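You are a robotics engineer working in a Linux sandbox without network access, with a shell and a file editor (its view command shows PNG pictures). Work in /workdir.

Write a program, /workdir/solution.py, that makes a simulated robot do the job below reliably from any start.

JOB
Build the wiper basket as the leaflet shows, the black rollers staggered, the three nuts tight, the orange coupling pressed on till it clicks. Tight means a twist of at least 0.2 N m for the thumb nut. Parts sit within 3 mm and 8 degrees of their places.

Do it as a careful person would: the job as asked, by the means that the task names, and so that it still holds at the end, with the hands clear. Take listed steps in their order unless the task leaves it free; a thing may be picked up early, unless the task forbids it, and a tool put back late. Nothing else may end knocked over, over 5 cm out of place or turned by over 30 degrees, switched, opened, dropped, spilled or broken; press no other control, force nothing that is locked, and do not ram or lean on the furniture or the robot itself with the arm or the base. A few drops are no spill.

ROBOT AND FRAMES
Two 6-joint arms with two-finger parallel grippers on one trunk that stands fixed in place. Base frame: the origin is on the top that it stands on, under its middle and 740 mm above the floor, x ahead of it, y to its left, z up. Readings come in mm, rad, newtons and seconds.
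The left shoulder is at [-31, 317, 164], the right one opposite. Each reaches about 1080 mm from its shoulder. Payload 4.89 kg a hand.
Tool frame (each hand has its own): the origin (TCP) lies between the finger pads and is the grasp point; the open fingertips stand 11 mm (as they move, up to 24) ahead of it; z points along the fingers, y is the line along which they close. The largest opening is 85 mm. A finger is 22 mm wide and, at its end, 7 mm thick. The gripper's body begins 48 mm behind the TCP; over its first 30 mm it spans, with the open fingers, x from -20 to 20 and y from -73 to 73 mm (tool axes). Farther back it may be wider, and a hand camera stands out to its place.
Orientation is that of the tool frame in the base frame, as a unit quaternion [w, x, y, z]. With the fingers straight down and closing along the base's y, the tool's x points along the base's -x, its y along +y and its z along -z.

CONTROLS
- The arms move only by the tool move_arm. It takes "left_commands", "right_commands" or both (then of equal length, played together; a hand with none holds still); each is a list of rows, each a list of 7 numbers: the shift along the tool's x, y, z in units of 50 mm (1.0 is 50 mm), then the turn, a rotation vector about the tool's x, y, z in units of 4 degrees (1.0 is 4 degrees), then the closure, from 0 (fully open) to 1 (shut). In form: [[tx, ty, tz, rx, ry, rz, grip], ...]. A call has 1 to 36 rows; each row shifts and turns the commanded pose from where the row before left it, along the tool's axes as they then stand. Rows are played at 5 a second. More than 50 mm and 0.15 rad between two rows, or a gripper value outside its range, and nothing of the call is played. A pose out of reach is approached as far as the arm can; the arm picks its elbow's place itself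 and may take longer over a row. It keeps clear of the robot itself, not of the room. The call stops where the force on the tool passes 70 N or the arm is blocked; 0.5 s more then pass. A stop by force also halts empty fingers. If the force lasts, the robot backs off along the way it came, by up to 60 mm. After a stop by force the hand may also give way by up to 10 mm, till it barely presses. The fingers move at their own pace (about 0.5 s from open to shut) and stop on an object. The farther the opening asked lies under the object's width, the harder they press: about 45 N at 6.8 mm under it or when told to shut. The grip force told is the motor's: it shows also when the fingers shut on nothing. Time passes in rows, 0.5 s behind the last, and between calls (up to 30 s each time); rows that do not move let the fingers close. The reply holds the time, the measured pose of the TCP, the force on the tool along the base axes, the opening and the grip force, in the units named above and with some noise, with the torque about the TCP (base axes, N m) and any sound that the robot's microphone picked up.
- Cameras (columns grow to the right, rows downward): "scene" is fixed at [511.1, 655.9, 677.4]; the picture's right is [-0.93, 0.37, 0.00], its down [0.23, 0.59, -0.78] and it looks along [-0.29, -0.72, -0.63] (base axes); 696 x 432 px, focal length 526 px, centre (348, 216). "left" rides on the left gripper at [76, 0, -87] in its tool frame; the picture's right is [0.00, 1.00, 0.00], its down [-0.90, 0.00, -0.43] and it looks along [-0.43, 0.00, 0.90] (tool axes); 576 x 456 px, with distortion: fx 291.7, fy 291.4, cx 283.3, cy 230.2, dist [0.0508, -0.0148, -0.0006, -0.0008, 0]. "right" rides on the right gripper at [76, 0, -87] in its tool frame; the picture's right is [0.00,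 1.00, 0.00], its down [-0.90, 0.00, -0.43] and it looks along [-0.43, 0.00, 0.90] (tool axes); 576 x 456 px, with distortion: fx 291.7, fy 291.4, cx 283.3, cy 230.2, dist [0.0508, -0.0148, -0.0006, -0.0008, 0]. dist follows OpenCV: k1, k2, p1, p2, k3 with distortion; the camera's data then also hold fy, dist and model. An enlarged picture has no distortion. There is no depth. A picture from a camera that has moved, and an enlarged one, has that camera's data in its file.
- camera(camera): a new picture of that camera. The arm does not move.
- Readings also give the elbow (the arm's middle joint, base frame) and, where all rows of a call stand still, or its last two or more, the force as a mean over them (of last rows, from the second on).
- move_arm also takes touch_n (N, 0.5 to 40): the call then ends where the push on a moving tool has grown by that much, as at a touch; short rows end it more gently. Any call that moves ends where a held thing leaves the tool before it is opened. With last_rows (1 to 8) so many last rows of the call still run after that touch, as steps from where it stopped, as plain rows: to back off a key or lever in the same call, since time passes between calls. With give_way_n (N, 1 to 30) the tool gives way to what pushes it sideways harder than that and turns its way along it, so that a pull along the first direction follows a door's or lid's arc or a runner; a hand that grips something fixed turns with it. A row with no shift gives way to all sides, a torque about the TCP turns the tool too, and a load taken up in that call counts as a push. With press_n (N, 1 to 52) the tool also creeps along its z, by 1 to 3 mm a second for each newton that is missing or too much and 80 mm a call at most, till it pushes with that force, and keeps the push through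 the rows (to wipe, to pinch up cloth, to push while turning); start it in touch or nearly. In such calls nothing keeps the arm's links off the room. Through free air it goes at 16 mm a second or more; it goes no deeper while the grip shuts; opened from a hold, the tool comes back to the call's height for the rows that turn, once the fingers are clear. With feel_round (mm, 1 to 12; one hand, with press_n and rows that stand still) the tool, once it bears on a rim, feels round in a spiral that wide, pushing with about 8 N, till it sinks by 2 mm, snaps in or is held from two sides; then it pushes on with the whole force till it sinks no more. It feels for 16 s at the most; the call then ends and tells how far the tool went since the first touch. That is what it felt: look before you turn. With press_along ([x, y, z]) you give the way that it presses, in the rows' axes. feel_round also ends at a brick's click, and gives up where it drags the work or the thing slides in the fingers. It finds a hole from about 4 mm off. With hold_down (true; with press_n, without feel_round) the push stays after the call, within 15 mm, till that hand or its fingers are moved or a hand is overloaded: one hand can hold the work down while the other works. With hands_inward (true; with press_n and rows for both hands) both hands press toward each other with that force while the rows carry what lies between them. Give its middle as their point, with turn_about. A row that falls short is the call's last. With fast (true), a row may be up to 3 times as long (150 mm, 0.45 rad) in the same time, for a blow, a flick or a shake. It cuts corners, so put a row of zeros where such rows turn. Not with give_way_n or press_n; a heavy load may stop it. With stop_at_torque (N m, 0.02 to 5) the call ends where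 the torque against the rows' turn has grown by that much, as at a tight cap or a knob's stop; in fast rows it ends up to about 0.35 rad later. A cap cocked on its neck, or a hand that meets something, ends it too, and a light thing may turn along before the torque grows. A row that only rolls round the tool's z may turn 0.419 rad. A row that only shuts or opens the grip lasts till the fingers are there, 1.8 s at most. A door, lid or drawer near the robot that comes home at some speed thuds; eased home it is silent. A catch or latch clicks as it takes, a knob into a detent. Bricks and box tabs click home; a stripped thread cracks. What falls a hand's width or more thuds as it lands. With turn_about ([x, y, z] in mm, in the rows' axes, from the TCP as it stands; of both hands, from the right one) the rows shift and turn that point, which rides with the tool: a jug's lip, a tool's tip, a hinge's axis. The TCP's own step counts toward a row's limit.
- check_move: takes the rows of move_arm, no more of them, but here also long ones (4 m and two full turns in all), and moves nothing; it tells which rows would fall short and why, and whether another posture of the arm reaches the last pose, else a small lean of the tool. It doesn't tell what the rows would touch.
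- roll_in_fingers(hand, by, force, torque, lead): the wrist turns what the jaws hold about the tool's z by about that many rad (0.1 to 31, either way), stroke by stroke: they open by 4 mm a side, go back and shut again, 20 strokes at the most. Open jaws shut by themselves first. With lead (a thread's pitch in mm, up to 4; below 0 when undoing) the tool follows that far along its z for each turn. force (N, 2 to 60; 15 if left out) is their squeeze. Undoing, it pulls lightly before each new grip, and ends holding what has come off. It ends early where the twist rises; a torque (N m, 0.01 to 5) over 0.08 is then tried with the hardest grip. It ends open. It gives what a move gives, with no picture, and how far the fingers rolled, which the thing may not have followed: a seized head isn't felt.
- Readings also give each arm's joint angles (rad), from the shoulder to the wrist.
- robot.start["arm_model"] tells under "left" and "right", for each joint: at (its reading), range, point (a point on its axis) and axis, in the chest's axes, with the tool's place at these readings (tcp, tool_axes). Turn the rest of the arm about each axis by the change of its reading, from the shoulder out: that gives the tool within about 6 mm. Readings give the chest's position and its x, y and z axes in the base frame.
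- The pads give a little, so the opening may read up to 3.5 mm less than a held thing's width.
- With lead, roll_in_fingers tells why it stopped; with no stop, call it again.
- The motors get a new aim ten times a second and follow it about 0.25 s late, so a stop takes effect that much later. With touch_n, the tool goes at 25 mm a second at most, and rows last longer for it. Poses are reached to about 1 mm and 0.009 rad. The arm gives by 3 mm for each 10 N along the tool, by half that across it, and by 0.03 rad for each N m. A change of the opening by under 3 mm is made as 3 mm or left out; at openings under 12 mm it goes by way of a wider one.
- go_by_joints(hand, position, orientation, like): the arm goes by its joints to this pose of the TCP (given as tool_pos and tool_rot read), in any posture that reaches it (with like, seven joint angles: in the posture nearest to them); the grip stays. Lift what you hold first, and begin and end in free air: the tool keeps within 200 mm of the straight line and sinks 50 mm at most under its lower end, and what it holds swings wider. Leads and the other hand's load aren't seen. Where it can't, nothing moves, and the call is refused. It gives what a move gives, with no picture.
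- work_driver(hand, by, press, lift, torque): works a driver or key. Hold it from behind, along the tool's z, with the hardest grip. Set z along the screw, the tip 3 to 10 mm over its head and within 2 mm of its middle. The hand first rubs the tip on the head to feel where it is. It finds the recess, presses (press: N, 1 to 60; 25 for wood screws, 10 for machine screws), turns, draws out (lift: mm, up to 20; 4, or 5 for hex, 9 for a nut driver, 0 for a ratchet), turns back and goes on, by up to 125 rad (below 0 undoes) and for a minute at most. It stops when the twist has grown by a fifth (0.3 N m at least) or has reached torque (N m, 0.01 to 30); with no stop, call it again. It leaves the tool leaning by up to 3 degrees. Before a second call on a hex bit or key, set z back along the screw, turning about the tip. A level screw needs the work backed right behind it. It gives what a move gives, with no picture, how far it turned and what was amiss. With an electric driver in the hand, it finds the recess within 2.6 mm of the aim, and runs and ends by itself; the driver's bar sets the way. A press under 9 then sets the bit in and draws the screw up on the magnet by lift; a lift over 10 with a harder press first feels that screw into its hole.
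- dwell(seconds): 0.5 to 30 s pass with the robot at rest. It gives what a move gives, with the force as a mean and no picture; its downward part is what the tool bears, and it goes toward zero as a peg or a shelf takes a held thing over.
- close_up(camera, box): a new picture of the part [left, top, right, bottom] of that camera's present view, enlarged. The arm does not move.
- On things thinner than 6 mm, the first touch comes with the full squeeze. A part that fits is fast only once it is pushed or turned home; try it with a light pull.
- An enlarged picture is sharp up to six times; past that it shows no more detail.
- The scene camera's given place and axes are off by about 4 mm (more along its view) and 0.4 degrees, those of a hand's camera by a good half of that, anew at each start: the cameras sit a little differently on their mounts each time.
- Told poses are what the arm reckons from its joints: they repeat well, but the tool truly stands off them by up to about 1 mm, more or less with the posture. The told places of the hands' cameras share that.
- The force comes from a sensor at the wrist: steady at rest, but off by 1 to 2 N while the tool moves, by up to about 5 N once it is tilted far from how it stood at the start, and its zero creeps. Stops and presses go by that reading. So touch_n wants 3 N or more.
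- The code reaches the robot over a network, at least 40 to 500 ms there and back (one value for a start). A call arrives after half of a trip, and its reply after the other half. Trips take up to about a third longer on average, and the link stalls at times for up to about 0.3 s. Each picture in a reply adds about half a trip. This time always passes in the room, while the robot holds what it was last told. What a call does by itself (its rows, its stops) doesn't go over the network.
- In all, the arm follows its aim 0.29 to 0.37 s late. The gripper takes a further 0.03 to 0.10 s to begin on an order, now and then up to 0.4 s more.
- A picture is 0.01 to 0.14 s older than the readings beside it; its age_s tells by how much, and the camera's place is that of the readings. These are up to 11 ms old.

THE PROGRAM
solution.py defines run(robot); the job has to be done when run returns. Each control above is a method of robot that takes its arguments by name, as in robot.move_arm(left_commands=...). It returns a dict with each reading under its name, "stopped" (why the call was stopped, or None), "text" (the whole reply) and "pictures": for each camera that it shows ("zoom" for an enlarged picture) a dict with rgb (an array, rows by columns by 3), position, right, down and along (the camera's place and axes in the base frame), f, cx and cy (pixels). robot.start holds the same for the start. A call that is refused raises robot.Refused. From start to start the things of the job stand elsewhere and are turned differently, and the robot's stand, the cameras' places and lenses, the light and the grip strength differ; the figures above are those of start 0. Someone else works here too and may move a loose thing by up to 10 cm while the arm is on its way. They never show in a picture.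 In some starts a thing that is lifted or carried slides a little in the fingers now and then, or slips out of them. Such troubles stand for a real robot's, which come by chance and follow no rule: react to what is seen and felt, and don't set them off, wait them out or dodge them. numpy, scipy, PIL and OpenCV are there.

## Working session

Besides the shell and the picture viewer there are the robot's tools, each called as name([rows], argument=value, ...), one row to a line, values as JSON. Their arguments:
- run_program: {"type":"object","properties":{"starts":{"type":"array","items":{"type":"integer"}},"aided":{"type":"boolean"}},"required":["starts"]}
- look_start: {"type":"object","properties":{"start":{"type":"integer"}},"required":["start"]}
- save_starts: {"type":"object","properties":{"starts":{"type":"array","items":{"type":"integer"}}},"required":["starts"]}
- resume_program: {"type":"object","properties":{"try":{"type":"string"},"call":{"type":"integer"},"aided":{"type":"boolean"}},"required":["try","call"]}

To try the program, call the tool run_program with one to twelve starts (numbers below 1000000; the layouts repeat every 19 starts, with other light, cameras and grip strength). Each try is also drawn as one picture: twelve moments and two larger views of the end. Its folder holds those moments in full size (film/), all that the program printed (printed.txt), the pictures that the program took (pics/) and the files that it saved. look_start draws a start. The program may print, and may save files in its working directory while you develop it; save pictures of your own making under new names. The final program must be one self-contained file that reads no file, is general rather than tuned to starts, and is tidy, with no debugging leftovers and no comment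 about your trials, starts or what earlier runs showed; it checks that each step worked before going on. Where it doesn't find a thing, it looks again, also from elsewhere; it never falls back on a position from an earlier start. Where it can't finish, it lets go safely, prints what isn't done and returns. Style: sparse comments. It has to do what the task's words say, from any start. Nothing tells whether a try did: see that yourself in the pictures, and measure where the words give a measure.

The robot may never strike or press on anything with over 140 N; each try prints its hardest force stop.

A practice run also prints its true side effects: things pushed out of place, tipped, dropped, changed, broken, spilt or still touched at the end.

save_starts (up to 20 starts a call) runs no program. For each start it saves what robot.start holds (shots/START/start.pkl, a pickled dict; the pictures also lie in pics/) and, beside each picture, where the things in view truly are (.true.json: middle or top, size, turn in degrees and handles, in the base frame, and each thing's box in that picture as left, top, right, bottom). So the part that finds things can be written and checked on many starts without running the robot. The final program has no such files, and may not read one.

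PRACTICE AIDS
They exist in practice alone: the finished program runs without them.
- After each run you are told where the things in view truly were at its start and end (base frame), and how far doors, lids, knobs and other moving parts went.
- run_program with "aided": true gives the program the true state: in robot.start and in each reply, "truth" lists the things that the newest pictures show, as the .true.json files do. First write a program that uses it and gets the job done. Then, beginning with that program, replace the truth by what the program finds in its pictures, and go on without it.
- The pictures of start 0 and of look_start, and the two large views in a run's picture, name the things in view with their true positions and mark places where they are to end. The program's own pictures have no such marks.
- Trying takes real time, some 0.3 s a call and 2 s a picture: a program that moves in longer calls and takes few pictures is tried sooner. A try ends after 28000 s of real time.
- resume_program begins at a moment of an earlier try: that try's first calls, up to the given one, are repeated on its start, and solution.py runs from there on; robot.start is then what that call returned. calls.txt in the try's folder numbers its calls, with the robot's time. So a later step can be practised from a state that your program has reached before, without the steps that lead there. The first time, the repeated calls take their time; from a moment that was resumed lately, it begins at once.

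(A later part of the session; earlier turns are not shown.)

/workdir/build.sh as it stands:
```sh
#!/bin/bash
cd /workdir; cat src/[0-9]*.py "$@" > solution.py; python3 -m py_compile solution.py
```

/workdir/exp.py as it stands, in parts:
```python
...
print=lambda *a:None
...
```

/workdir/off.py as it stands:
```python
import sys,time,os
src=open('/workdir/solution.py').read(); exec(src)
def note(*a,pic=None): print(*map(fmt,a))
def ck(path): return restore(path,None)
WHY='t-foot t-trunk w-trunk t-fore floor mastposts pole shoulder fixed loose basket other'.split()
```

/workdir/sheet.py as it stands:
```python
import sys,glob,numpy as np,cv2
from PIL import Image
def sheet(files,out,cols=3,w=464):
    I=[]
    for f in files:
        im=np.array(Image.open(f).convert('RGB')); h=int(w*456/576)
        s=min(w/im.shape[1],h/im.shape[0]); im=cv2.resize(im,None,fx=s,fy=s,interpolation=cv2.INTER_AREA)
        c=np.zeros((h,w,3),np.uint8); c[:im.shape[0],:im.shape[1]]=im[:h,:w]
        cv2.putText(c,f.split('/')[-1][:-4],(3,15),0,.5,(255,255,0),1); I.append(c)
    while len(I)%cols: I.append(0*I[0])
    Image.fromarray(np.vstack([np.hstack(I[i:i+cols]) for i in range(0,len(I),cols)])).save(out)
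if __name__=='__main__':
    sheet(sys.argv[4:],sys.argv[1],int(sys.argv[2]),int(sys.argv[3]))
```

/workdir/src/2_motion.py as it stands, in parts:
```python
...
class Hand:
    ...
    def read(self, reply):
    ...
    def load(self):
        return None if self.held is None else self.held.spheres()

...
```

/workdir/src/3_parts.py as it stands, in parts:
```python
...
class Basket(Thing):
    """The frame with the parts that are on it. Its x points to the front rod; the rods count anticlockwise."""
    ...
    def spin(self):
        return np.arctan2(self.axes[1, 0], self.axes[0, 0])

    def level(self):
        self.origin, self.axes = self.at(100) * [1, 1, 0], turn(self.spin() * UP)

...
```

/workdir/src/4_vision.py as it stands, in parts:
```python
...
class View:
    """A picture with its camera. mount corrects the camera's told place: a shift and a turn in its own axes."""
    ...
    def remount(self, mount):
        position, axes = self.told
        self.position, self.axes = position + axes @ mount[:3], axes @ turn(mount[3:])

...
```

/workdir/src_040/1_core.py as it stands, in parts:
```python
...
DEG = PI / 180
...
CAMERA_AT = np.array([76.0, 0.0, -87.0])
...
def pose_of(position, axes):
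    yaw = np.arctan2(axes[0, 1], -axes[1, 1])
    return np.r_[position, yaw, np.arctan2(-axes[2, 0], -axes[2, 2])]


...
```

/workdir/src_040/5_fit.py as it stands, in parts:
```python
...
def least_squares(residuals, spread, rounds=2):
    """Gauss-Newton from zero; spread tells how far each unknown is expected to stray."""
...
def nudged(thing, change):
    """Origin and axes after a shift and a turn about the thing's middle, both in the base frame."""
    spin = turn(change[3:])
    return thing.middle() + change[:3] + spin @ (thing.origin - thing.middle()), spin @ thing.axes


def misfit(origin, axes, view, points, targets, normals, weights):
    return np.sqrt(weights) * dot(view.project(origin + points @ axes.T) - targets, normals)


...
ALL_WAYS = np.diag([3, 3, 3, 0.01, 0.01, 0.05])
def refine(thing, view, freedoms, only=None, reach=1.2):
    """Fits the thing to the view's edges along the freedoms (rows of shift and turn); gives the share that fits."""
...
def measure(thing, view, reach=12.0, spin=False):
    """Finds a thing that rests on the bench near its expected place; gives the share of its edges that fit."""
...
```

```bash
cd /workdir; cat src/3_parts.py; ls runs/041_start6 | head -80
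```

```text
# ---------------------------------------------------------------- the parts

ROD_CIRCLE = 36.0
RING_TOP = 14.0
SHOULDER = 131.0
STUD_TOP = 146.0
PLATE_TOP = 5.0


def roller_outline(length):
    return [(5.5, 2.5), (8, 0), (12, 0), (13, 1), (13, length - 1), (12, length), (8, length), (5.5, length - 2.5)]


# Outlines (radius, height) of the turned parts, anticlockwise round the material.
OUTLINE = {
    'long roller': roller_outline(45),
    'short roller': roller_outline(25),
    'nut': [(3.5, 0), (6.5, 0), (6.5, 5), (13, 5), (13, 16), (3.5, 16)],
    'coupling': [(0, 0), (12.5, 0), (12.5, 21.5), (11.5, 22.55), (0, 22.55)],
    'hex': [(0, 22.55), (7, 22.55), (7, 31), (0, 31)],
    'plate': [(0, 0), (48.5, 0), (48.5, PLATE_TOP), (11, PLATE_TOP), (11, 27), (10, 28), (6, 28), (6, 38.5),
              (4.5, 40), (0, 40)],
    'frame': [(23.7, 0), (48.5, 0), (48.5, RING_TOP), (23.7, RING_TOP)],
    'hole': [(3.5, PLATE_TOP)],
    'rod': [(0, RING_TOP), (5, RING_TOP), (5, SHOULDER), (2.92, SHOULDER), (2.92, 144.4), (2, STUD_TOP), (0, STUD_TOP)],
}
HEIGHT = {kind: max(z for _, z in outline) for kind, outline in OUTLINE.items()}
HEIGHT.update(frame=STUD_TOP, coupling=HEIGHT['hex'])
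RADIUS = {kind: max(r for r, _ in outline) for kind, outline in OUTLINE.items()}
COLOUR = {'long roller': 'pale', 'short roller': 'dark', 'nut': 'brass', 'coupling': 'orange', 'plate': 'pale',
          'frame': 'pale'}
KIT = {'frame': 1, 'plate': 1, 'long roller': 6, 'short roller': 3, 'nut': 3, 'coupling': 1}
# The leans of its axis, in degrees, at which a part may come to rest after a fall.
RESTS = {'long roller': (0, 90), 'short roller': (0, 90), 'nut': (0, 38, 90, 180), 'coupling': (0, 95, 122, 180),
         'plate': (0, 7, 14, 21, 28)}
TRIAD = np.arange(3) * 2 * PI / 3


class Thing:
    """A part and its pose: origin is the middle of its underside, the z of axes runs up through it."""

    def __init__(self, kind, origin, axes=None):
        self.kind = kind
        self.origin = np.array(origin, float)
        self.axes = np.eye(3) if axes is None else axes

    def at(self, height):
        return self.origin + height * self.axes[:, 2]

    def middle(self):
        return self.at(HEIGHT[self.kind] / 2)

    def upright(self):
        return self.axes[2, 2] > 0.997

    def plumb(self):
        return abs(self.axes[2, 2]) > 0.997

    def azimuth(self):
        """The direction in which it leans or, if it does not, that of its own x."""
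        x, y, _ = self.axes[:, 0 if self.plumb() else 2]
        return np.arctan2(y, x)

    def flip(self):
        self.origin, self.axes = self.at(HEIGHT[self.kind]), self.axes * [1, -1, -1]

    def moved(self, position, axes):
        """The same thing, taken out of the frame (position, axes)."""
        return Thing(self.kind, position + axes @ self.origin, axes @ self.axes)

    def within(self, position, axes):
        """The same thing, told in the frame (position, axes)."""
        return self.moved(-axes.T @ position, axes.T)

    def posts(self):
        x, y, z = self.origin
        if self.kind == 'plate' and self.axes[2, 2] > 0.99:
            return [(x, y, RADIUS['plate'], z, z + PLATE_TOP), (x, y, 11, z, z + 28), (x, y, 6, z, z + 40)]
        if self.axes[2, 2] > 0.99:
            return [(x, y, RADIUS[self.kind], z, z + HEIGHT[self.kind])]
        return [(x, y, r, z - r, z + r) for x, y, z, r in self.spheres()]

    def spheres(self):
        r, h = RADIUS[self.kind], HEIGHT[self.kind]
        if self.kind != 'plate':
            return chain(self.at(min(r - 3, h / 2)), self.at(max(h - r + 3, h / 2)), r + 0.5, 3)
        rim = heading(np.arange(20) * PI / 10)
        local = np.concatenate([44 * rim, 24 * rim[::2]]) + 2 * UP
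        return np.c_[self.origin + local @ self.axes.T, np.full(len(local), 6.0)]

    def bounds(self, margin=0.0):
        """Points round its lower and its upper rim."""
        rim = (RADIUS[self.kind] + margin) * heading(np.arange(12) * PI / 6) @ self.axes.T
        return np.concatenate([self.origin + rim, self.at(HEIGHT[self.kind]) + rim])

    def solids(self):
        """The turned pieces that it consists of, each with its place in the thing's own frame."""
        if self.kind == 'coupling':
            return [('coupling', np.zeros(3)), ('hex', np.zeros(3))]
        extra = {'frame': 'rod', 'plate': 'hole'}.get(self.kind)
        return [(self.kind, np.zeros(3))] + [(extra, ROD_CIRCLE * way) for way in heading(TRIAD) if extra]


def rest_height(kind, lean):
    return max(r * abs(np.sin(lean)) - z * np.cos(lean) for r, z in OUTLINE[kind] + [(0, HEIGHT[kind])])


def resting(kind, spot, lean=0.0, azimuth=0.0):
    """A part on the bench with its middle over the spot."""
    thing = Thing(kind, rest_height(kind, lean) * UP, turn(azimuth * UP) @ turn([0, lean, 0]))
    thing.origin[:2] += (spot - thing.middle())[:2]
    return thing


class Basket(Thing):
    """The frame with the parts that are on it. Its x points to the front rod; the rods count anticlockwise."""

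    def __init__(self, origin, axes=None, fitted=()):
        super().__init__('frame', origin, axes)
        self.fitted = list(fitted)

    def plus(self, *parts):
        return Basket(self.origin, self.axes, self.fitted + list(parts))

    def spin(self):
        return np.arctan2(self.axes[1, 0], self.axes[0, 0])

    def level(self):
        self.origin, self.axes = self.at(100) * [1, 1, 0], turn(self.spin() * UP)

    def placed(self, kind, place):
        return Thing(kind, place).moved(self.origin, self.axes)

    def solids(self):
        return super().solids() + [(piece, place + offset) for kind, place in self.fitted
                                   for piece, offset in Thing(kind, place).solids()]

    def feet(self):
        return self.origin + ROD_CIRCLE * heading(TRIAD) @ self.axes.T

    def spheres(self):
        return np.concatenate([*chain(self.feet() + RING_TOP * UP, self.feet() + STUD_TOP * UP, 5, 14)]
                              + [self.placed(*part).spheres() for part in self.fitted])

    def posts(self):
        posts = [(*self.origin[:2], RADIUS['frame'], 0, RING_TOP)]
        for x, y, _ in self.feet():
            posts += [(x, y, 5, 0, SHOULDER), (x, y, 3, 0, STUD_TOP)]
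        return posts + [post for kind, place in self.fitted for post in self.placed(kind, place).posts()]
calls.txt
film
film.png
log.txt
out.pkl
ov_001.jpg
ov_001.pkl
ov_002.jpg
ov_002.pkl
ov_003.jpg
ov_003.pkl
ov_004.jpg
ov_004.pkl
ov_005.jpg
ov_005.pkl
ov_006.jpg
ov_006.pkl
ov_007.jpg
ov_007.pkl
ov_008.jpg
ov_008.pkl
ov_009.jpg
ov_009.pkl
ov_010.jpg
ov_010.pkl
ov_011.jpg
ov_011.pkl
ov_012.jpg
ov_012.pkl
ov_013.jpg
ov_013.pkl
ov_014.jpg
ov_014.pkl
ov_015.jpg
ov_015.pkl
ov_016.jpg
ov_016.pkl
ov_017.jpg
ov_017.pkl
ov_018.jpg
ov_018.pkl
ov_019.jpg
ov_019.pkl
ov_020.jpg
ov_020.pkl
ov_021.jpg
ov_021.pkl
ov_022.jpg
ov_022.pkl
ov_023.jpg
ov_023.pkl
ov_024.jpg
ov_024.pkl
ov_025.jpg
ov_025.pkl
ov_026.jpg
ov_026.pkl
ov_027.jpg
ov_027.pkl
ov_028.jpg
ov_028.pkl
ov_029.jpg
ov_029.pkl
ov_030.jpg
ov_030.pkl
ov_031.jpg
ov_031.pkl
ov_032.jpg
ov_032.pkl
ov_033.jpg
ov_033.pkl
ov_034.jpg
ov_034.pkl
ov_035.jpg
ov_035.pkl
ov_036.jpg
ov_036.pkl
ov_037.jpg
ov_037.pkl
ov_038.jpg
```

```bash
cd /workdir; python3 sheet.py view/c6.png 3 450 runs/041_start6/ov_028.jpg runs/041_start6/ov_030.jpg runs/041_start6/ov_032.jpg runs/041_start6/ov_034.jpg runs/041_start6/ov_036.jpg runs/041_start6/ov_038.jpg; P=runs/040_start215/pics; python3 sheet.py view/c215.png 4 360 $P/504_zoom.png $P/509_zoom.png $P/516_zoom.png $P/525_zoom.png $P/533_zoom.png $P/541_zoom.png $P/550_zoom.png $P/560_zoom.png $P/568_zoom.png $P/577_zoom.png $P/585_zoom.png $P/591_zoom.png; cat runs/040_start215/printed.txt; cat ov.py
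```

```text
Trouble with "coupling on the hub": it does not sink onto the stub.
Trouble with "coupling on the hub": it does not sink onto the stub.
Trouble with "coupling on the hub": it does not sink onto the stub.
Trouble with "coupling on the hub": it does not sink onto the stub.
Trouble with "coupling on the hub": it does not sink onto the stub.
The wiper basket is built.
def overlay(thing,view,only=None):
    im=np.clip(view.rgb,0,255).astype(np.uint8).copy()
    pts,ways=visible_edges(thing,view,only)
    if len(pts):
        w=match(thing,view,pts,ways,1.3)[2]
        for u,k in zip(edge_pixels(thing,view,pts,ways)[0],w):
            cv2.circle(im,(int(u[0]*16),int(u[1]*16)),14,(0,255,0) if k>.5 else (255,0,0),-1,cv2.LINE_AA,4)
    return im
```

View /workdir/view/c6.png

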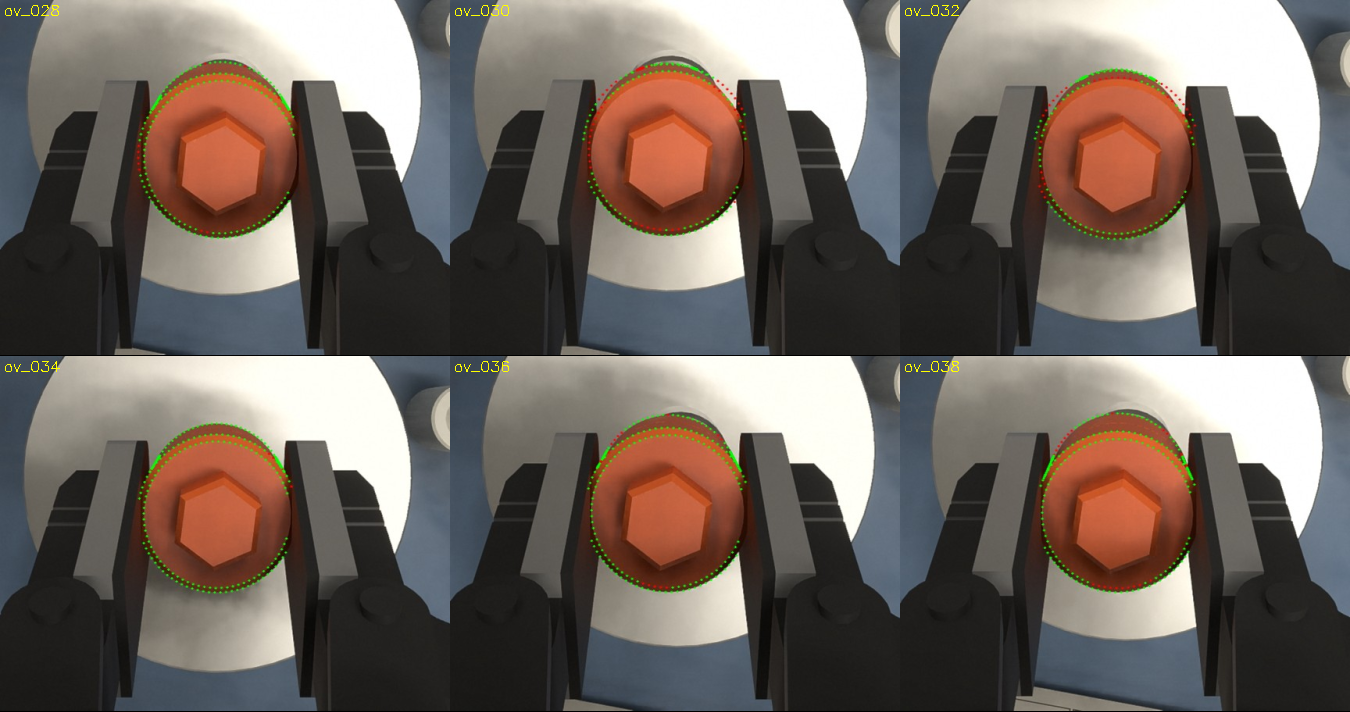

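View /workdir/view/c215.png

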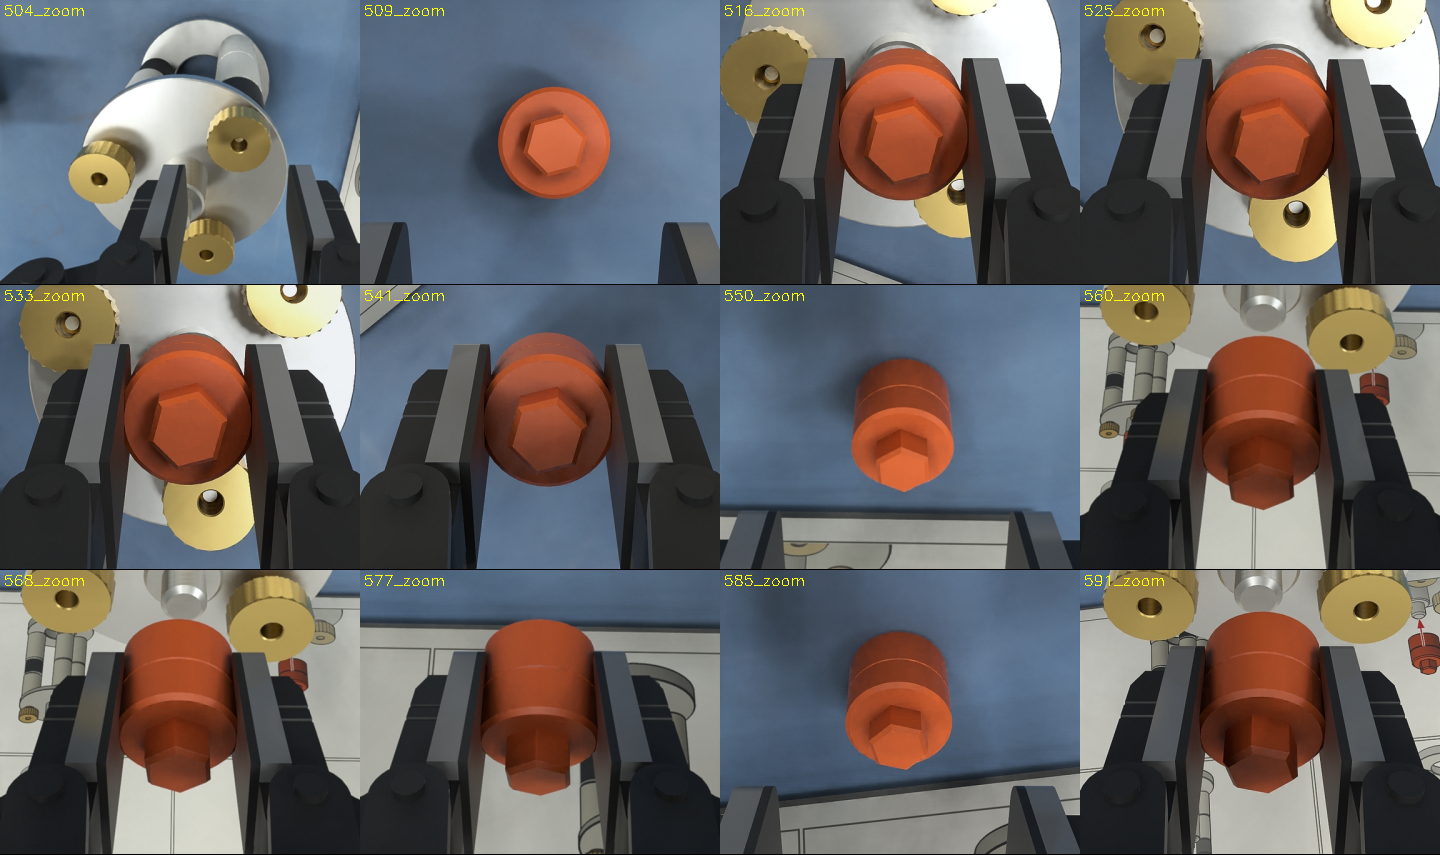

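```bash
cd /workdir; grep -n "class View" -A95 src/4_vision.py | head -130; grep -n "def look" -A28 src/2_motion.py; cat runs/040_start215/pics/516_zoom.json; ls runs/040_start215/pics/*.png | head -30 | xargs -n1 basename | tr '\n' ' '
```

```text
19:class View:
20-    """A picture with its camera. mount corrects the camera's told place: a shift and a turn in its own axes."""
21-
22-    def __init__(self, picture, mount=(0, 0, 0, 0, 0, 0), blockers=None):
23-        self.rgb = np.asarray(picture['rgb'], np.float32)
24-        self.told = (np.array(picture['position'], float),
25-                     Rotation.from_matrix(np.array([picture[k] for k in ('right', 'down', 'along')]).T).as_matrix())
26-        self.focal = np.array([picture['f'], picture.get('fy', picture['f'])])
27-        self.centre = np.array([picture['cx'], picture['cy']])
28-        self.dist = picture.get('dist')
29-        self.blockers = blockers
30-        self.fingers = self.load = None
31-        self.cache = {}
32-        self.remount(mount)
33-
34-    def remount(self, mount):
35-        position, axes = self.told
36-        self.position, self.axes = position + axes @ mount[:3], axes @ turn(mount[3:])
37-
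38-    def depth(self, points):
39-        return (points - self.position) @ self.axes[:, 2]
40-
41-    def project(self, points):
42-        local = (points - self.position) @ self.axes
43-        flat = np.clip(local[..., :2] / np.maximum(local[..., 2:], 1), -1.6, 1.6)
44-        if self.dist is not None:
45-            k1, k2, p1, p2, k3 = self.dist
46-            x, y = flat[..., 0], flat[..., 1]
47-            q = x * x + y * y
48-            gain = 1 + q * (k1 + q * (k2 + q * k3))
49-            flat = np.stack([x * gain + 2 * p1 * x * y + p2 * (q + 2 * x * x),
50-                             y * gain + 2 * p2 * x * y + p1 * (q + 2 * y * y)], -1)
51-        return flat * self.focal + self.centre
52-
53-    def clear(self):
54-        """One where the robot does not stand in the way."""
55-        if 'clear' not in self.cache:
56-            mask = np.ones(self.rgb.shape[:2], np.float32)
57-            for *centre, radius in self.blockers if self.blockers is not None else []:
58-                sight = centre - self.position
59-                if self.depth(np.array(centre)) > radius + 3:
60-                    a = unit(np.cross(sight, [0.3, 0.5, 0.8]))
61-                    rim = heading(np.arange(16) * PI / 8) @ [a, np.cross(unit(sight), a), a]
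62-                    outline = self.project(centre + (radius + 2) * rim)
63-                    cv2.fillConvexPoly(mask, cv2.convexHull(outline.astype(np.int32)), 0)
64-            self.cache['clear'] = mask
65-        return self.cache['clear']
66-
67-    def free_sight(self, points):
68-        """Which points lie in the picture, with neither the fingers nor what they hold in the way."""
69-        pixels = self.project(points)
70-        free = np.all((pixels > 4) & (pixels < np.array(self.rgb.shape[1::-1]) - 5), -1)
71-        if self.fingers is not None:
72-            position, axes, gap = self.fingers
73-            eye, local = (self.position - position) @ axes, (points - position) @ axes
74-            rays = local[:, None] + np.linspace(0.01, 0.9, 60)[:, None] * (eye - local)[:, None]
75-            x, y, z = np.abs(rays[..., 0]), np.abs(rays[..., 1]) - gap / 2, rays[..., 2] - tip_reach(gap)
76-            finger = (x < 12) & (y > -0.5) & (y < 15) & (z < 1)
77-            linkage = (x < 20.5) & (y > -3) & (y < 45) & (z < -35)
78-            free &= ~(finger | linkage).any(1)
79-        if self.load is not None:
80-            free &= ~hidden_by(self.load, points, self.position)
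81-        return free & (gap_to_posts(chain(points, self.position, 0, 30)[:, 1:], MAST_POSTS) > 0)
82-
83-    def colours(self):
84-        """How well each pixel fits the bench and the parts' colours, judged against the bench's blue."""
85-        if 'colours' not in self.cache:
86-            red, green, blue = np.moveaxis(np.log(cv2.GaussianBlur(self.rgb, (0, 0), 0.7) + 6), -1, 0)
87-            cool, light = blue - red, (red + green + blue) / 3
88-            spots = grid(80, 340, -350, 350, 4.0).reshape(-1, 3)
89-            pixels = self.project(spots)
90-            pixels = pixels[(sample(self.clear(), pixels) > 0.99) & (self.depth(spots) > 1)]
91-            tint = np.quantile(sample(cool, pixels), 0.6) if len(pixels) > 50 else np.quantile(cool, 0.8)
92-            bluish = (np.abs(cool - tint) < 0.07) & (self.clear() > 0)
93-            hue = ramp(cool - tint, -0.24, -0.14)
94-            weight = np.float32((hue > 0.9) & (light > np.median(light[bluish]) - 0.7))
95-            shade = light - ((cv2.blur(weight * light, (61, 61)) + 0.01 * np.median(light[bluish]))
96-                             / (cv2.blur(weight, (61, 61)) + 0.01))
97-            orange = ramp(red - green - np.median((red - green)[bluish]), 0.47, 0.67)
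98-            brass = ramp(green - blue + np.median((blue - green)[bluish]), 0.24, 0.34) * (1 - orange)
99-            dark = ramp(-shade, 0.35, 0.65)
100-            other = np.maximum(1 - hue, ramp(shade, 0.4, 0.6))
101-            pale = other * (1 - orange) * (1 - brass) * (1 - dark)
102-            self.cache['colours'] = {
103-                'bench': (1 - other) * (1 - ramp(-shade, 0.6, 0.9)), 'orange': orange, 'pale': pale,
104-                'brass': np.maximum(brass, 0.5 * pale * ramp(red, 5.4, 5.5)),
105-                'dark': np.maximum(dark, other * ramp(-shade, -0.1, 0.2)) * (1 - orange) * (1 - brass)}
106-        return self.cache['colours']
107-
108-    def shows(self, colour, points):
109-        """For each row of points, the mean fit of a colour and the share of them that is in view."""
110-        pixels = self.project(points)
111-        seen = sample(self.clear(), pixels) * (self.depth(points) > 1)
112-        fit = sample(np.float32(self.colours()[colour]), pixels)
113-        return (fit * seen).sum(-1) / np.maximum(seen.sum(-1), 1e-3), seen.mean(-1)
114-
379:    def look(self, points=None):
380-        """A new picture from the hand's camera, enlarged to the points if there are any."""
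381-        if points is None:
382-            picture = self.robot.camera(camera=self.name)['pictures'][self.name]
383-        else:
384-            size = np.array(self.lens['rgb'].shape[1::-1])
385-            pixels = np.clip(self.sight(self.position, self.axes).project(points), 0, size)
386-            half = size / 2 * np.clip(((np.ptp(pixels, axis=0) + 16) / size).max(), 1 / 5, 1)
387-            middle = np.clip((pixels.min(0) + pixels.max(0)) / 2, half, size - half)
388-            box = [int(edge) for edge in np.round(np.r_[middle - half, middle + half])]
389-            picture = self.robot.close_up(camera=self.name, box=box)['pictures']['zoom']
390-        view = View(picture, self.mount, self.room.blockers())
391-        view.fingers = (self.position, self.axes, self.gap)
392-        view.load = self.carried()
393-        return view
{"position": [183.6, -9.3, 328.4], "right": [-0.3412, 0.94, -0.0085], "down": [0.9381, 0.3411, 0.0592], "along": [0.0585, 0.0122, -0.9982], "f": 1022.3, "cx": 287.1, "cy": 1.8, "age_s": 0.079}000_left.png 000_right.png 000_scene.png 004_scene.png 007_left.png 010_left.png 015_right.png 018_right.png 023_zoom.png 025_zoom.png 028_zoom.png 030_zoom.png 035_zoom.png 037_zoom.png 040_zoom.png 042_zoom.png 047_zoom.png 055_zoom.png 056_zoom.png 063_zoom.png 067_zoom.png 075_zoom.png 076_zoom.png 084_zoom.png 087_zoom.png 097_zoom.png 098_zoom.png 105_zoom.png 108_zoom.png 117_zoom.png 
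```

```bash
cd /workdir; sed -n '/^class Hand/,$p' src/2_motion.py
```

```text
class Hand:
    def __init__(self, robot, name, room):
        self.robot, self.name, self.room, self.side = robot, name, room, SIDE[name]
        self.asked_gap = FULL_GAP
        self.parking = np.array([300, 440 * self.side, 330, PI, 0])
        self.held = None
        self.dead_ends = []
        self.chance = np.random.default_rng(0)
        self.mount = np.zeros(6)
        self.read(robot.start)
        self.aim = (self.position, self.axes)
        self.lens = robot.start['pictures'][name]
        self.eye_axes = self.axes.T @ View(self.lens).axes
        room.hands.append(self)

    def read(self, reply):
        self.reply = reply
        w, x, y, z = reply[self.name + '_tool_rot']
        self.position = np.array(reply[self.name + '_tool_pos'], float)
        self.axes = Rotation.from_quat([x, y, z, w]).as_matrix()
        self.pose = pose_of(self.position, self.axes)
        self.gap = float(np.clip(reply[self.name + '_finger_gap'], 0, FULL_GAP))
        self.force = np.array(reply.get(self.name + '_mean force', reply[self.name + '_contact_force']), float)
        self.torque = np.array(reply[self.name + '_wrist_torque'], float)

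    def call(self, control, **arguments):
        """Runs a control that leaves the tool where it likes."""
        self.read(getattr(self.robot, control)(**arguments))
        self.rebase()
        return self.reply

    def rebase(self):
        """Takes the readings for the commanded pose, but keeps a commanded lean that they bear out."""
        axes = tool_axes(np.r_[self.pose[:4], pose_of(*self.aim)[4]])
        self.aim = (self.position, axes if norm(axes - self.axes).max() < 0.012 else self.axes)

    def spheres(self, pose, trunk_margin=0):
        return Posture(self.side, pose).spheres(self.gap, trunk_margin)[0]

    def load(self):
        return None if self.held is None else self.held.spheres()

    def carried(self):
        return self.held and self.held.moved(self.position, self.axes)

    def row(self, shift=(0, 0, 0), spin=(0, 0, 0), gap=None):
        closure = 1 - (self.asked_gap if gap is None else gap) / FULL_GAP
        return [float(value) for value in np.r_[np.divide(shift, 50), np.divide(spin, 4 * DEG), closure]]

    def rows(self, poses):
        rows, (position, axes) = [], self.aim
        for pose in poses:
            ahead = tool_axes(pose)
            spin = Rotation.from_matrix(axes.T @ ahead).as_rotvec()
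            rows.append(self.row(axes.T @ (pose[:3] - position), spin))
            position, axes = pose[:3], ahead
        return rows

    def play(self, poses, **options):
        """Plays one row for each pose; tells why the call stopped, if it did."""
        self.read(self.robot.move_arm(**{self.name + '_commands': self.rows(poses)}, **options))
        self.aim = (poses[-1][:3].copy(), tool_axes(poses[-1]))
        off = norm(self.aim[0] - self.position) + 100 * norm(self.aim[1] - self.axes).max()
        if self.reply['stopped'] or 'press_n' in options or off > 3:
            self.rebase()
        if self.held and self.reply['stopped']:
            self.set_gap(0)
        if self.held and self.gap < 16:
            kind, self.held = self.held.kind, None
            raise Trouble(f'the {kind} has slipped out of the fingers')
        return self.reply['stopped']

    def aimed(self):
        pose = pose_of(*self.aim)
        pose[3] = self.pose[3] + wrap(pose[3] - self.pose[3])
        return pose

    def follow(self, waypoints, pace=None, **options):
        """Goes straight from one waypoint to the next, easing in and out."""
        pace = pace or (36.0 if self.held is None else 26.0)
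        calls, last = [[]], self.aimed()
        for goal in waypoints:
            need = max(norm(goal[:3] - last[:3]) / pace, np.hypot(*(goal - last)[3:]) / 0.135)
            pieces = int(need / 30) + 1
            for start, end in zip(*(lambda p: (p[:-1], p[1:]))(np.linspace(last, goal, pieces + 1))):
                count = int(np.ceil(need / pieces)) + (2 if need > 0.3 else 1)
                ramp = np.minimum(np.minimum(np.arange(1, count + 1), np.arange(count, 0, -1)), 3)
                if ramp.max() * need / pieces > ramp.sum():
                    ramp = np.r_[ramp[:count // 2], ramp.max(), ramp[count // 2:]]
                if len(calls[-1]) + len(ramp) > 35:
                    calls.append([])
                calls[-1] += list(start + np.outer(np.cumsum(ramp) / ramp.sum(), end - start))
            last = goal
        for poses in calls:
            stopped = self.play(poses + poses[-1:], **options)
            if stopped:
                return stopped
            if norm(poses[-1][:3] - self.position) > 6 or abs(wrap(poses[-1][3] - self.pose[3])) > 0.06:
                return SHORT
        return None

    def near(self, pose):
        """The pose with its yaw unwound toward the present one."""
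        pose = np.array(pose, float)
        pose[3] = self.pose[3] + wrap(pose[3] - self.pose[3])
        return pose

    def straight(self, pose, **options):
        return self.follow([self.near(pose)], **options)

    def line_up(self, pose):
        """Goes straight to a pose in free air and takes out the offset that the readings still show."""
        self.go([self.near(pose)])
        for _ in range(4):
            error = self.position - pose[:3]
            error[np.abs(error) < [0.6, 0.6, 0.9]] = 0
            if not error.any():
                break
            self.aim = (self.aim[0] + error, self.aim[1])
            self.play([pose] * 2)

    def approach(self, pose):
        """Goes slowly to a pose near things, none of which it should touch."""
        if self.follow([self.near(pose)], pace=6, touch_n=7):
            raise Trouble(f'the {self.name} hand met something')

    def hold_down(self, force):
        """Lowers the fingertips onto what is just below them and keeps pushing."""
        zero, start = self.force[2], self.aimed()
        self.follow([shifted(start, -18 * UP)], pace=1.5, touch_n=4)
        note(' pin touch', self.position - start[:3], self.force)
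        self.play([self.aimed()] * 6, press_n=force, press_along=[float(c) for c in -UP @ self.axes], hold_down=True)
        note(' pinned', self.position - start[:3], self.force)
        if self.force[2] - zero < force / 2:
            raise Trouble(f'the {self.name} hand found nothing to hold down')

    def set_gap(self, gap):
        self.asked_gap = float(np.clip(gap, 0, FULL_GAP))
        self.read(self.robot.move_arm(**{self.name + '_commands': [self.row()] * 2}))

    def grip(self, width):
        self.set_gap(0)
        note(' gap', self.gap, self.force)
        if abs(self.gap - width) > 4:
            raise Trouble(f'the {self.name} hand did not find its grip')

    def shape(self, gap):
        """Sets the opening for a way ahead, at a place that has room for it."""
        if abs(gap - self.asked_gap) > 1:
            if self.room.slack(self, self.pose, gap) < 0:
                self.park()
            self.set_gap(gap)

    @contextmanager
    def dip(self, way_back, opening):
        """However the work within ends, the hand opens, unless it carries a part, and comes back."""
        try:
            yield
        finally:
            if self.held is None and opening != self.asked_gap:
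                self.set_gap(opening)
            self.go([self.near(pose) for pose in way_back])

    def twist(self, turns, **options):
        """Rolls the upright tool on the spot; each turn is (yaw to reach, angle per row, gap)."""
        rows, yaw = [], self.aimed()[3]
        for goal, step, gap in turns:
            angle, yaw, self.asked_gap = wrap(yaw - goal), goal, gap
            count = max(int(np.ceil(abs(angle) / step)), 1)
            rows += [self.row(spin=[0, 0, angle / count * (abs(angle) > 1e-6)])] * count
        place = self.aim[0]
        self.call('move_arm', **{self.name + '_commands': rows}, **options)
        if 'press_n' not in options and norm(place - self.position) < 3:
            self.aim = (place, self.aim[1])
        return self.reply['stopped']

    def slack(self, poses):
        return self.room.slack(self, poses, load=self.load(), beside=[self.room.other(self).pose])

    def slack_along(self, waypoints):
        """Close poses along the way and the slack at each."""
        poses = np.concatenate([line(a, b) for a, b in zip(waypoints, waypoints[1:])])
        jumps = np.abs(np.diff(Posture(self.side, poses).roll)).max() > 1
        return poses, self.slack(poses) - 99 * jumps

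    def passable(self, waypoints):
        """Whether the way has room to spare; near its ends it may be as narrow as they are."""
        poses, slack = self.slack_along(waypoints)
        way = np.r_[0, np.cumsum(stride(poses[:-1], poses[1:]))]
        ends = np.minimum(slack[0] - 1.5 + 0.15 * np.maximum(way - 60, 0),
                          max(slack[-1], 0) - 1.5 + 0.15 * np.maximum(way[-1] - way - 60, 0))
        return bool(np.all(slack >= np.minimum(SPARE, ends)))

    def route(self, goal):
        """Waypoints of a clear way to the goal, or None."""
        start, goal = self.aimed(), np.array(goal, float)
        goal[3] = start[3] + np.diff(Posture(self.side, [start, goal]).unwound_yaw)[0]
        low = max(start[2], goal[2])
        for z in [low] + [z for z in (110, 160, 215, 270, 330) if z > low + 15]:
            way = [start] + [shifted(pose, (z - pose[2]) * UP) for pose in (start, goal)] + [goal]
            if self.passable(way):
                return self.shortened(way)
        return self.detour(np.array([start, goal])) if self.slack(goal) > -1.5 else None

    def shortened(self, way):
        """The waypoints after the first that cannot be skipped."""
        if len(way) == 1:
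            return []
        i = next((i for i in range(len(way) - 1, 1, -1) if self.passable([way[0], way[i]])), 1)
        return [way[i]] + self.shortened(way[i:])

    def detour(self, ends):
        """The cheapest way through a net of random poses, in which narrow places cost dearly."""
        def toll(slack):
            return 1 + np.maximum(SPARE + 3 - slack, 0)

        count, chance = 1500, self.chance
        poses = ends[0] + np.clip(chance.uniform(-0.3, 1.3, (count, 1)), 0, 1) * (ends[1] - ends[0])
        scatter = chance.normal([50, 0, 50, 0, 0], [150, 150, 80, 0.7, 0.3], (count, 5))
        poses += chance.uniform(0.1, 1, (count, 1)) * scatter
        poses = np.concatenate([backed_off(ends, way) for way in (0, 30, 60, 100)] + [poses[self.slack(poses) > 0]])
        slack = self.slack(poses)
        lengths = cdist(*[poses * [1, 1, 1, 150, 225]] * 2)
        linked = lengths <= np.sort(lengths)[:, :20].max(1)
        costs = 1.5 * lengths * (toll(slack) + toll(slack)[:, None]) / 2 * (linked | linked.T)
        checked = np.zeros_like(linked)
        for _ in range(150):
            onward = dijkstra(costs, indices=1, return_predecessors=True)[1]
            if onward[0] < 0:
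                break
            way = [0]
            while way[-1] != 1:
                way.append(onward[way[-1]])
            fresh = [(a, b) for a, b in zip(way, way[1:]) if not checked[a, b]]
            if not fresh:
                return self.shortened(list(poses[way]))
            for a, b in fresh:
                along = self.slack_along(poses[[a, b]])[1]
                clear = along.min() > min(slack[0] * (a == 0), 0) - 1.5
                costs[[a, b], [b, a]], checked[[a, b], [b, a]] = clear * lengths[a, b] * toll(along).mean(), True
        return None

    def reach(self, goal):
        """Goes to the goal, by another way where the arm falls short; tells whether it got there."""
        for _ in range(3):
            way = self.route(goal)
            if way is None:
                break
            with suppress(Short):
                self.go(way)
                return True
        return False

    def travel(self, goal):
        if not self.reach(goal):
            raise Trouble(f'the {self.name} hand has no clear way')

    def travel_to_best(self, poses, slack, cost=0):
        """Goes to the cheapest of the safe poses that can be got to; gives its index."""
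        cost = self.effort(poses, slack) + cost
        for i in [i for i in np.argsort(cost) if slack[i] > 0][:16]:
            if self.reach(poses[i]):
                return i
        raise Trouble(f'the {self.name} hand has no clear way')

    def effort(self, poses, slack):
        return (2.5 * np.maximum(14 - slack, 0) + 4 * np.abs(wrap(poses[:, 3] - self.pose[3]))
                + 30 * np.maximum(np.abs(Posture(self.side, poses).roll) - 2.5, 0))

    def park(self):
        if stride(self.pose, self.near(self.parking)) > 5:
            self.travel(self.parking)

    def rise(self):
        above = shifted(self.aimed(), (270 - self.pose[2]) * UP)
        if self.pose[2] < 260 and self.slack(above) > 0 and self.passable([self.aimed(), above]):
            self.go([above])

    def go(self, way):
        """Follows a way through free air; a place where the arm is stopped is avoided from then on."""
        poses = np.concatenate([line(a, b) for a, b in zip([self.aimed(), *way], way)])
        stopped = self.follow(way)
        if stopped == SHORT and norm(way[-1][:3] - self.position) < 20:
            # A push that was let off leaves the commanded pose behind the readings.
            stopped = self.straight(way[-1])
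        if not stopped:
            return
        here = stride(poses, self.pose, wrap).argmin()
        self.dead_ends.append(poses[:here + 3][-1])
        note('STOP', self.name, stopped, self.pose[:3], self.pose[3:] / DEG, here, len(poses))
        if stopped != SHORT:
            raise Trouble(f'the {self.name} hand was stopped: {stopped}')
        self.straight(poses[max(here - 4, 0)])
        raise Short(f'the {self.name} hand fell short')

    def sight(self, position, axes):
        """The view, without a picture, that the camera would have from this place of the tool."""
        ways = dict(zip(('right', 'down', 'along'), (axes @ self.eye_axes).T))
        return View({**self.lens, **ways, 'position': position + axes @ CAMERA_AT})

    def look(self, points=None):
        """A new picture from the hand's camera, enlarged to the points if there are any."""
        if points is None:
            picture = self.robot.camera(camera=self.name)['pictures'][self.name]
        else:
            size = np.array(self.lens['rgb'].shape[1::-1])
            pixels = np.clip(self.sight(self.position, self.axes).project(points), 0, size)
            half = size / 2 * np.clip(((np.ptp(pixels, axis=0) + 16) / size).max(), 1 / 5, 1)
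            middle = np.clip((pixels.min(0) + pixels.max(0)) / 2, half, size - half)
            box = [int(edge) for edge in np.round(np.r_[middle - half, middle + half])]
            picture = self.robot.close_up(camera=self.name, box=box)['pictures']['zoom']
        view = View(picture, self.mount, self.room.blockers())
        view.fingers = (self.position, self.axes, self.gap)
        view.load = self.carried()
        return view
```

```bash
cd /workdir; ./build.sh dev.py; cat > t21.py <<'E'
exec(open('off.py').read())
import json
np.set_printoptions(precision=1,suppress=True,linewidth=200)
def note(*a,pic=None): pass
def pic(path):
    d=json.load(open(path[:-4]+'.json')); d['rgb']=np.array(Image.open(path).convert('RGB')); return d
EYE=np.array([[0,1,0],[-.9,0,-.43],[-.43,0,.9]]).T; EYE=Rotation.from_matrix(EYE).as_matrix()
def tool(d):
    v=View(d); ax=v.axes@EYE.T; return v.position-ax@CAMERA_AT,ax
def view_of(path,mount,gap,load=None):
    d=pic(path); v=View(d,mount); p,a=tool(d); v.fingers=(p,a,gap); v.load=load; return v
def calib(paths,origin):
    basket=Basket(origin); S=[]
    for p in paths:
        view=view_of(p,np.zeros(6),85); basket.level(); measure(basket,view,spin=not S); refine(basket,view,ALL_WAYS,reach=2.0); fit=refine(basket,view,ALL_WAYS); S.append((view,basket.pairs))
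    basket.level()
    def misfits(x):
        for view,_ in S: view.remount(x[:6])
        o,a=nudged(basket,np.r_[x[6:8],0,0,0,x[8]])
        return 0.2*np.concatenate([misfit(o,a,view,*pairs) for view,pairs in S])
    x=least_squares(misfits,[3,3,3,.004,.004,.004,5,5,.05],3)
    basket.origin,basket.axes=nudged(basket,np.r_[x[6:8],0,0,0,x[8]])
    return x[:6],basket,np.std(misfits(x))
if __name__=='__main__':
  s=int(sys.argv[1]); Z=sorted(glob.glob(f'runs/040_start{s}/pics/*_zoom.png'))
  o=np.mean([tool(pic(p))[0] for p in Z[:8]],0)*[1,1,0]
  M=[]
  for g in (Z[:4],Z[4:8]):
    o=np.mean([tool(pic(p))[0] for p in g],0)*[1,1,0]
    m,b,sd=calib(g,o); print('mount',m[:3],m[3:]/DEG,b.origin,round(b.spin()/DEG),round(sd,2)); M.append(m)
  pickle.dump((M,b.origin,b.axes),open(f'view/m{s}.pkl','wb'))
  for p in Z[-22:]:
    d=pic(p); q=pose_of(*tool(d)); print(p[-12:-9],q[:3],q[3:]/DEG,round(d['f']))
E
python3 t21.py 215; python3 t21.py 219
```

```text
mount [-0.7  1.   1.6] [-0.1 -0.   0. ] [217.2  -2.1   0. ] 57 0.87
mount [-0.1 -0.7 -3.3] [-0. -0. -0.] [217.6  -1.    0. ] 57 0.74
460 [238.4  27.3 206.8] [93.7  0.6] 632
504 [238.9  29.  205.5] [93.4  0.7] 630
509 [ 209.2 -262.3   84.5] [-160.   -22.1] 1217
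516 [219.3   2.7 219.2] [-160.   -22.1] 1022
517 [219.3   2.5 219.1] [-160.   -22.2] 717
525 [222.8   3.6 215.2] [-140.2  -25.8] 1011
526 [222.8   3.6 215.2] [-140.2  -25.8] 709
533 [221.7   3.5 215. ] [-139.7  -25.7] 1010
534 [221.7   3.5 215. ] [-139.7  -25.7] 709
541 [294.6 102.2  83.2] [-40.2 -25.8] 1010
550 [285.7  98.6  88.5] [-179.9   11.9] 1154
560 [213.9   0.8 220.1] [-179.9   11.8] 967
561 [213.9   0.8 220.1] [-179.9   11.8] 596
568 [212.6  -0.5 219.2] [-179.9   11.9] 965
569 [212.6  -0.5 219.2] [-179.9   11.9] 599
577 [ 299.8 -100.6   88.2] [-179.8   11.4] 959
585 [ 287.6 -100.6   85.2] [169.9  12.3] 1144
591 [211.9   1.5 220.4] [169.9  13. ] 981
592 [212.    1.5 220.4] [169.9  13. ] 589
599 [212.8   1.1 221.3] [169.9  11.8] 596
601 [215.6  -1.3 245.6] [170.3  -0.2] 741
614 [214.6  -2.  239.6] [169.8  -0.1] 725
mount [0.7 0.6 2.9] [-0.  -0.1 -0.1] [163.9  -6.8   0. ] -20 0.66
mount [ 0.8  2.  -0.7] [ 0.1 -0.1 -0. ] [163.6  -8.3   0. ] -20 0.51
432 [281.8  57.5  85.3] [139.5 -12.5] 1129
439 [280.4  60.5  87.4] [140.   -0.5] 1286
446 [138.2 -27.2 196.2] [81.6 -0.2] 1158
447 [138.2 -27.2 196.2] [81.6 -0.3] 604
454 [137.1 -25.  193.9] [81.2 -0.2] 598
456 [137.9 -25.1 203. ] [-99.3  -0.1] 624
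464 [137.9 -25.1 203. ] [-99.3  -0.1] 618
512 [136.8 -26.  205. ] [-99.3  -0.2] 630
515 [252.3 349.6  84.9] [159.2 -22.1] 1217
522 [172.8  -4.9 220. ] [160.2 -22.1] 1027
523 [172.9  -4.8 219.9] [160.2 -22.1] 720
531 [171.9  -7.8 219.6] [160.1 -22.4] 1020
532 [171.9  -7.8 219.6] [160.1 -22.4] 720
542 [169.9  -7.2 219.4] [160.  -20.4] 1004
543 [169.9  -7.2 219.4] [160.  -20.4] 724
550 [305.3  -2.9  86.9] [159.9 -21.4] 1011
560 [301.1  -3.1  84.6] [-100.    -0.3] 1131
566 [166.   -4.5 223.2] [-100.    -0.4] 968
567 [166.   -4.5 223.2] [-100.    -0.4] 694
574 [165.4  -4.4 222.2] [-100.    -0.4] 680
576 [164.5  -5.1 244.9] [-100.    -0.4] 749
587 [164.7  -4.8 239.7] [-100.     0.1] 729
```

```bash
cd /workdir; grep -h -E "mount|cal " runs/041_start215/log.txt runs/041_start219/log.txt; ls runs/041_start215/pics | head -30 | tr '\n' ' '; grep -n "def sample" -A10 src/*.py; cat runs/040_start215/pics/023_zoom.json; python3 -c "
import pickle,glob
v=pickle.load(open('runs/041_start215/ov_001.pkl','rb'))[0]; print(v['told'],v['focal'],v['centre'],v['dist'])"; cat runs/041_start215/pics/023_zoom.json
```

```text
53 cal 0.92 #1
58 cal 0.90 #2
62 cal 0.85 #3
66 cal 0.86 #4
66 mount right 4 [-0.8 1.0 1.7] 0.12
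78 cal 0.94 #5
82 cal 0.86 #6
87 cal 0.88 #7
91 cal 0.92 #8
91 mount left 4 [0.1 -0.7 -3.2] 0.13
54 cal 0.83 #1
59 cal 0.87 #2
63 cal 0.90 #3
68 cal 0.85 #4
68 mount left 4 [0.6 0.5 2.9] 0.10
82 cal 0.89 #5
87 cal 0.89 #6
91 cal 0.96 #7
96 cal 0.93 #8
96 mount right 4 [0.8 1.9 -0.8] 0.10
000_left.json 000_left.png 000_right.json 000_right.png 000_scene.json 000_scene.png 004_scene.json 004_scene.png 007_left.json 007_left.png 010_left.json 010_left.png 015_right.json 015_right.png 018_right.json 018_right.png 023_zoom.json 023_zoom.png 025_zoom.json 025_zoom.png 028_zoom.json 028_zoom.png 030_zoom.json 030_zoom.png 035_zoom.json 035_zoom.png 038_zoom.json 038_zoom.png 040_zoom.json 040_zoom.png src/4_vision.py:9:def sample(image, pixels):
src/4_vision.py-10-    """Bilinear values of an image at an array of pixels; zero outside it."""
src/4_vision.py-11-    flat = np.clip(pixels, -9, 9999).reshape(-1, 2).astype(np.float32)
src/4_vision.py-12-    width = 4096 if len(flat) > 4096 else max(len(flat), 1)
src/4_vision.py-13-    padded = np.zeros((-(-max(len(flat), 1) // width) * width, 2), np.float32)
src/4_vision.py-14-    padded[:len(flat)] = flat
src/4_vision.py-15-    values = cv2.remap(image, padded.reshape(-1, width, 2), None, cv2.INTER_LINEAR)
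src/4_vision.py-16-    return values.reshape((-1,) + image.shape[2:])[:len(flat)].reshape(pixels.shape[:-1] + image.shape[2:])
src/4_vision.py-17-
src/4_vision.py-18-
src/4_vision.py-19-class View:
{"position": [288.4, 10.8, 272.4], "right": [0.1711, -0.9853, -0.0012], "down": [-0.8899, -0.155, 0.429], "along": [-0.4228, -0.0724, -0.9033], "f": 565.5, "cx": 288.1, "cy": 229.2, "age_s": 0.099}(array([289. ,  10.5, 272.3]), array([[ 1.71290975e-01, -8.89368801e-01, -4.23889770e-01],
       [-9.85220484e-01, -1.54624736e-01, -7.37006726e-02],
       [ 3.23502778e-06,  4.30249144e-01, -9.02710183e-01]])) [565.5 565.5] [290.1 229.2] None
{"position": [289.0, 10.5, 272.3], "right": [0.1713, -0.9852, 0.0], "down": [-0.8893, -0.1546, 0.4302], "along": [-0.4239, -0.0737, -0.9027], "f": 565.5, "cx": 290.1, "cy": 229.2, "age_s": 0.093}
```

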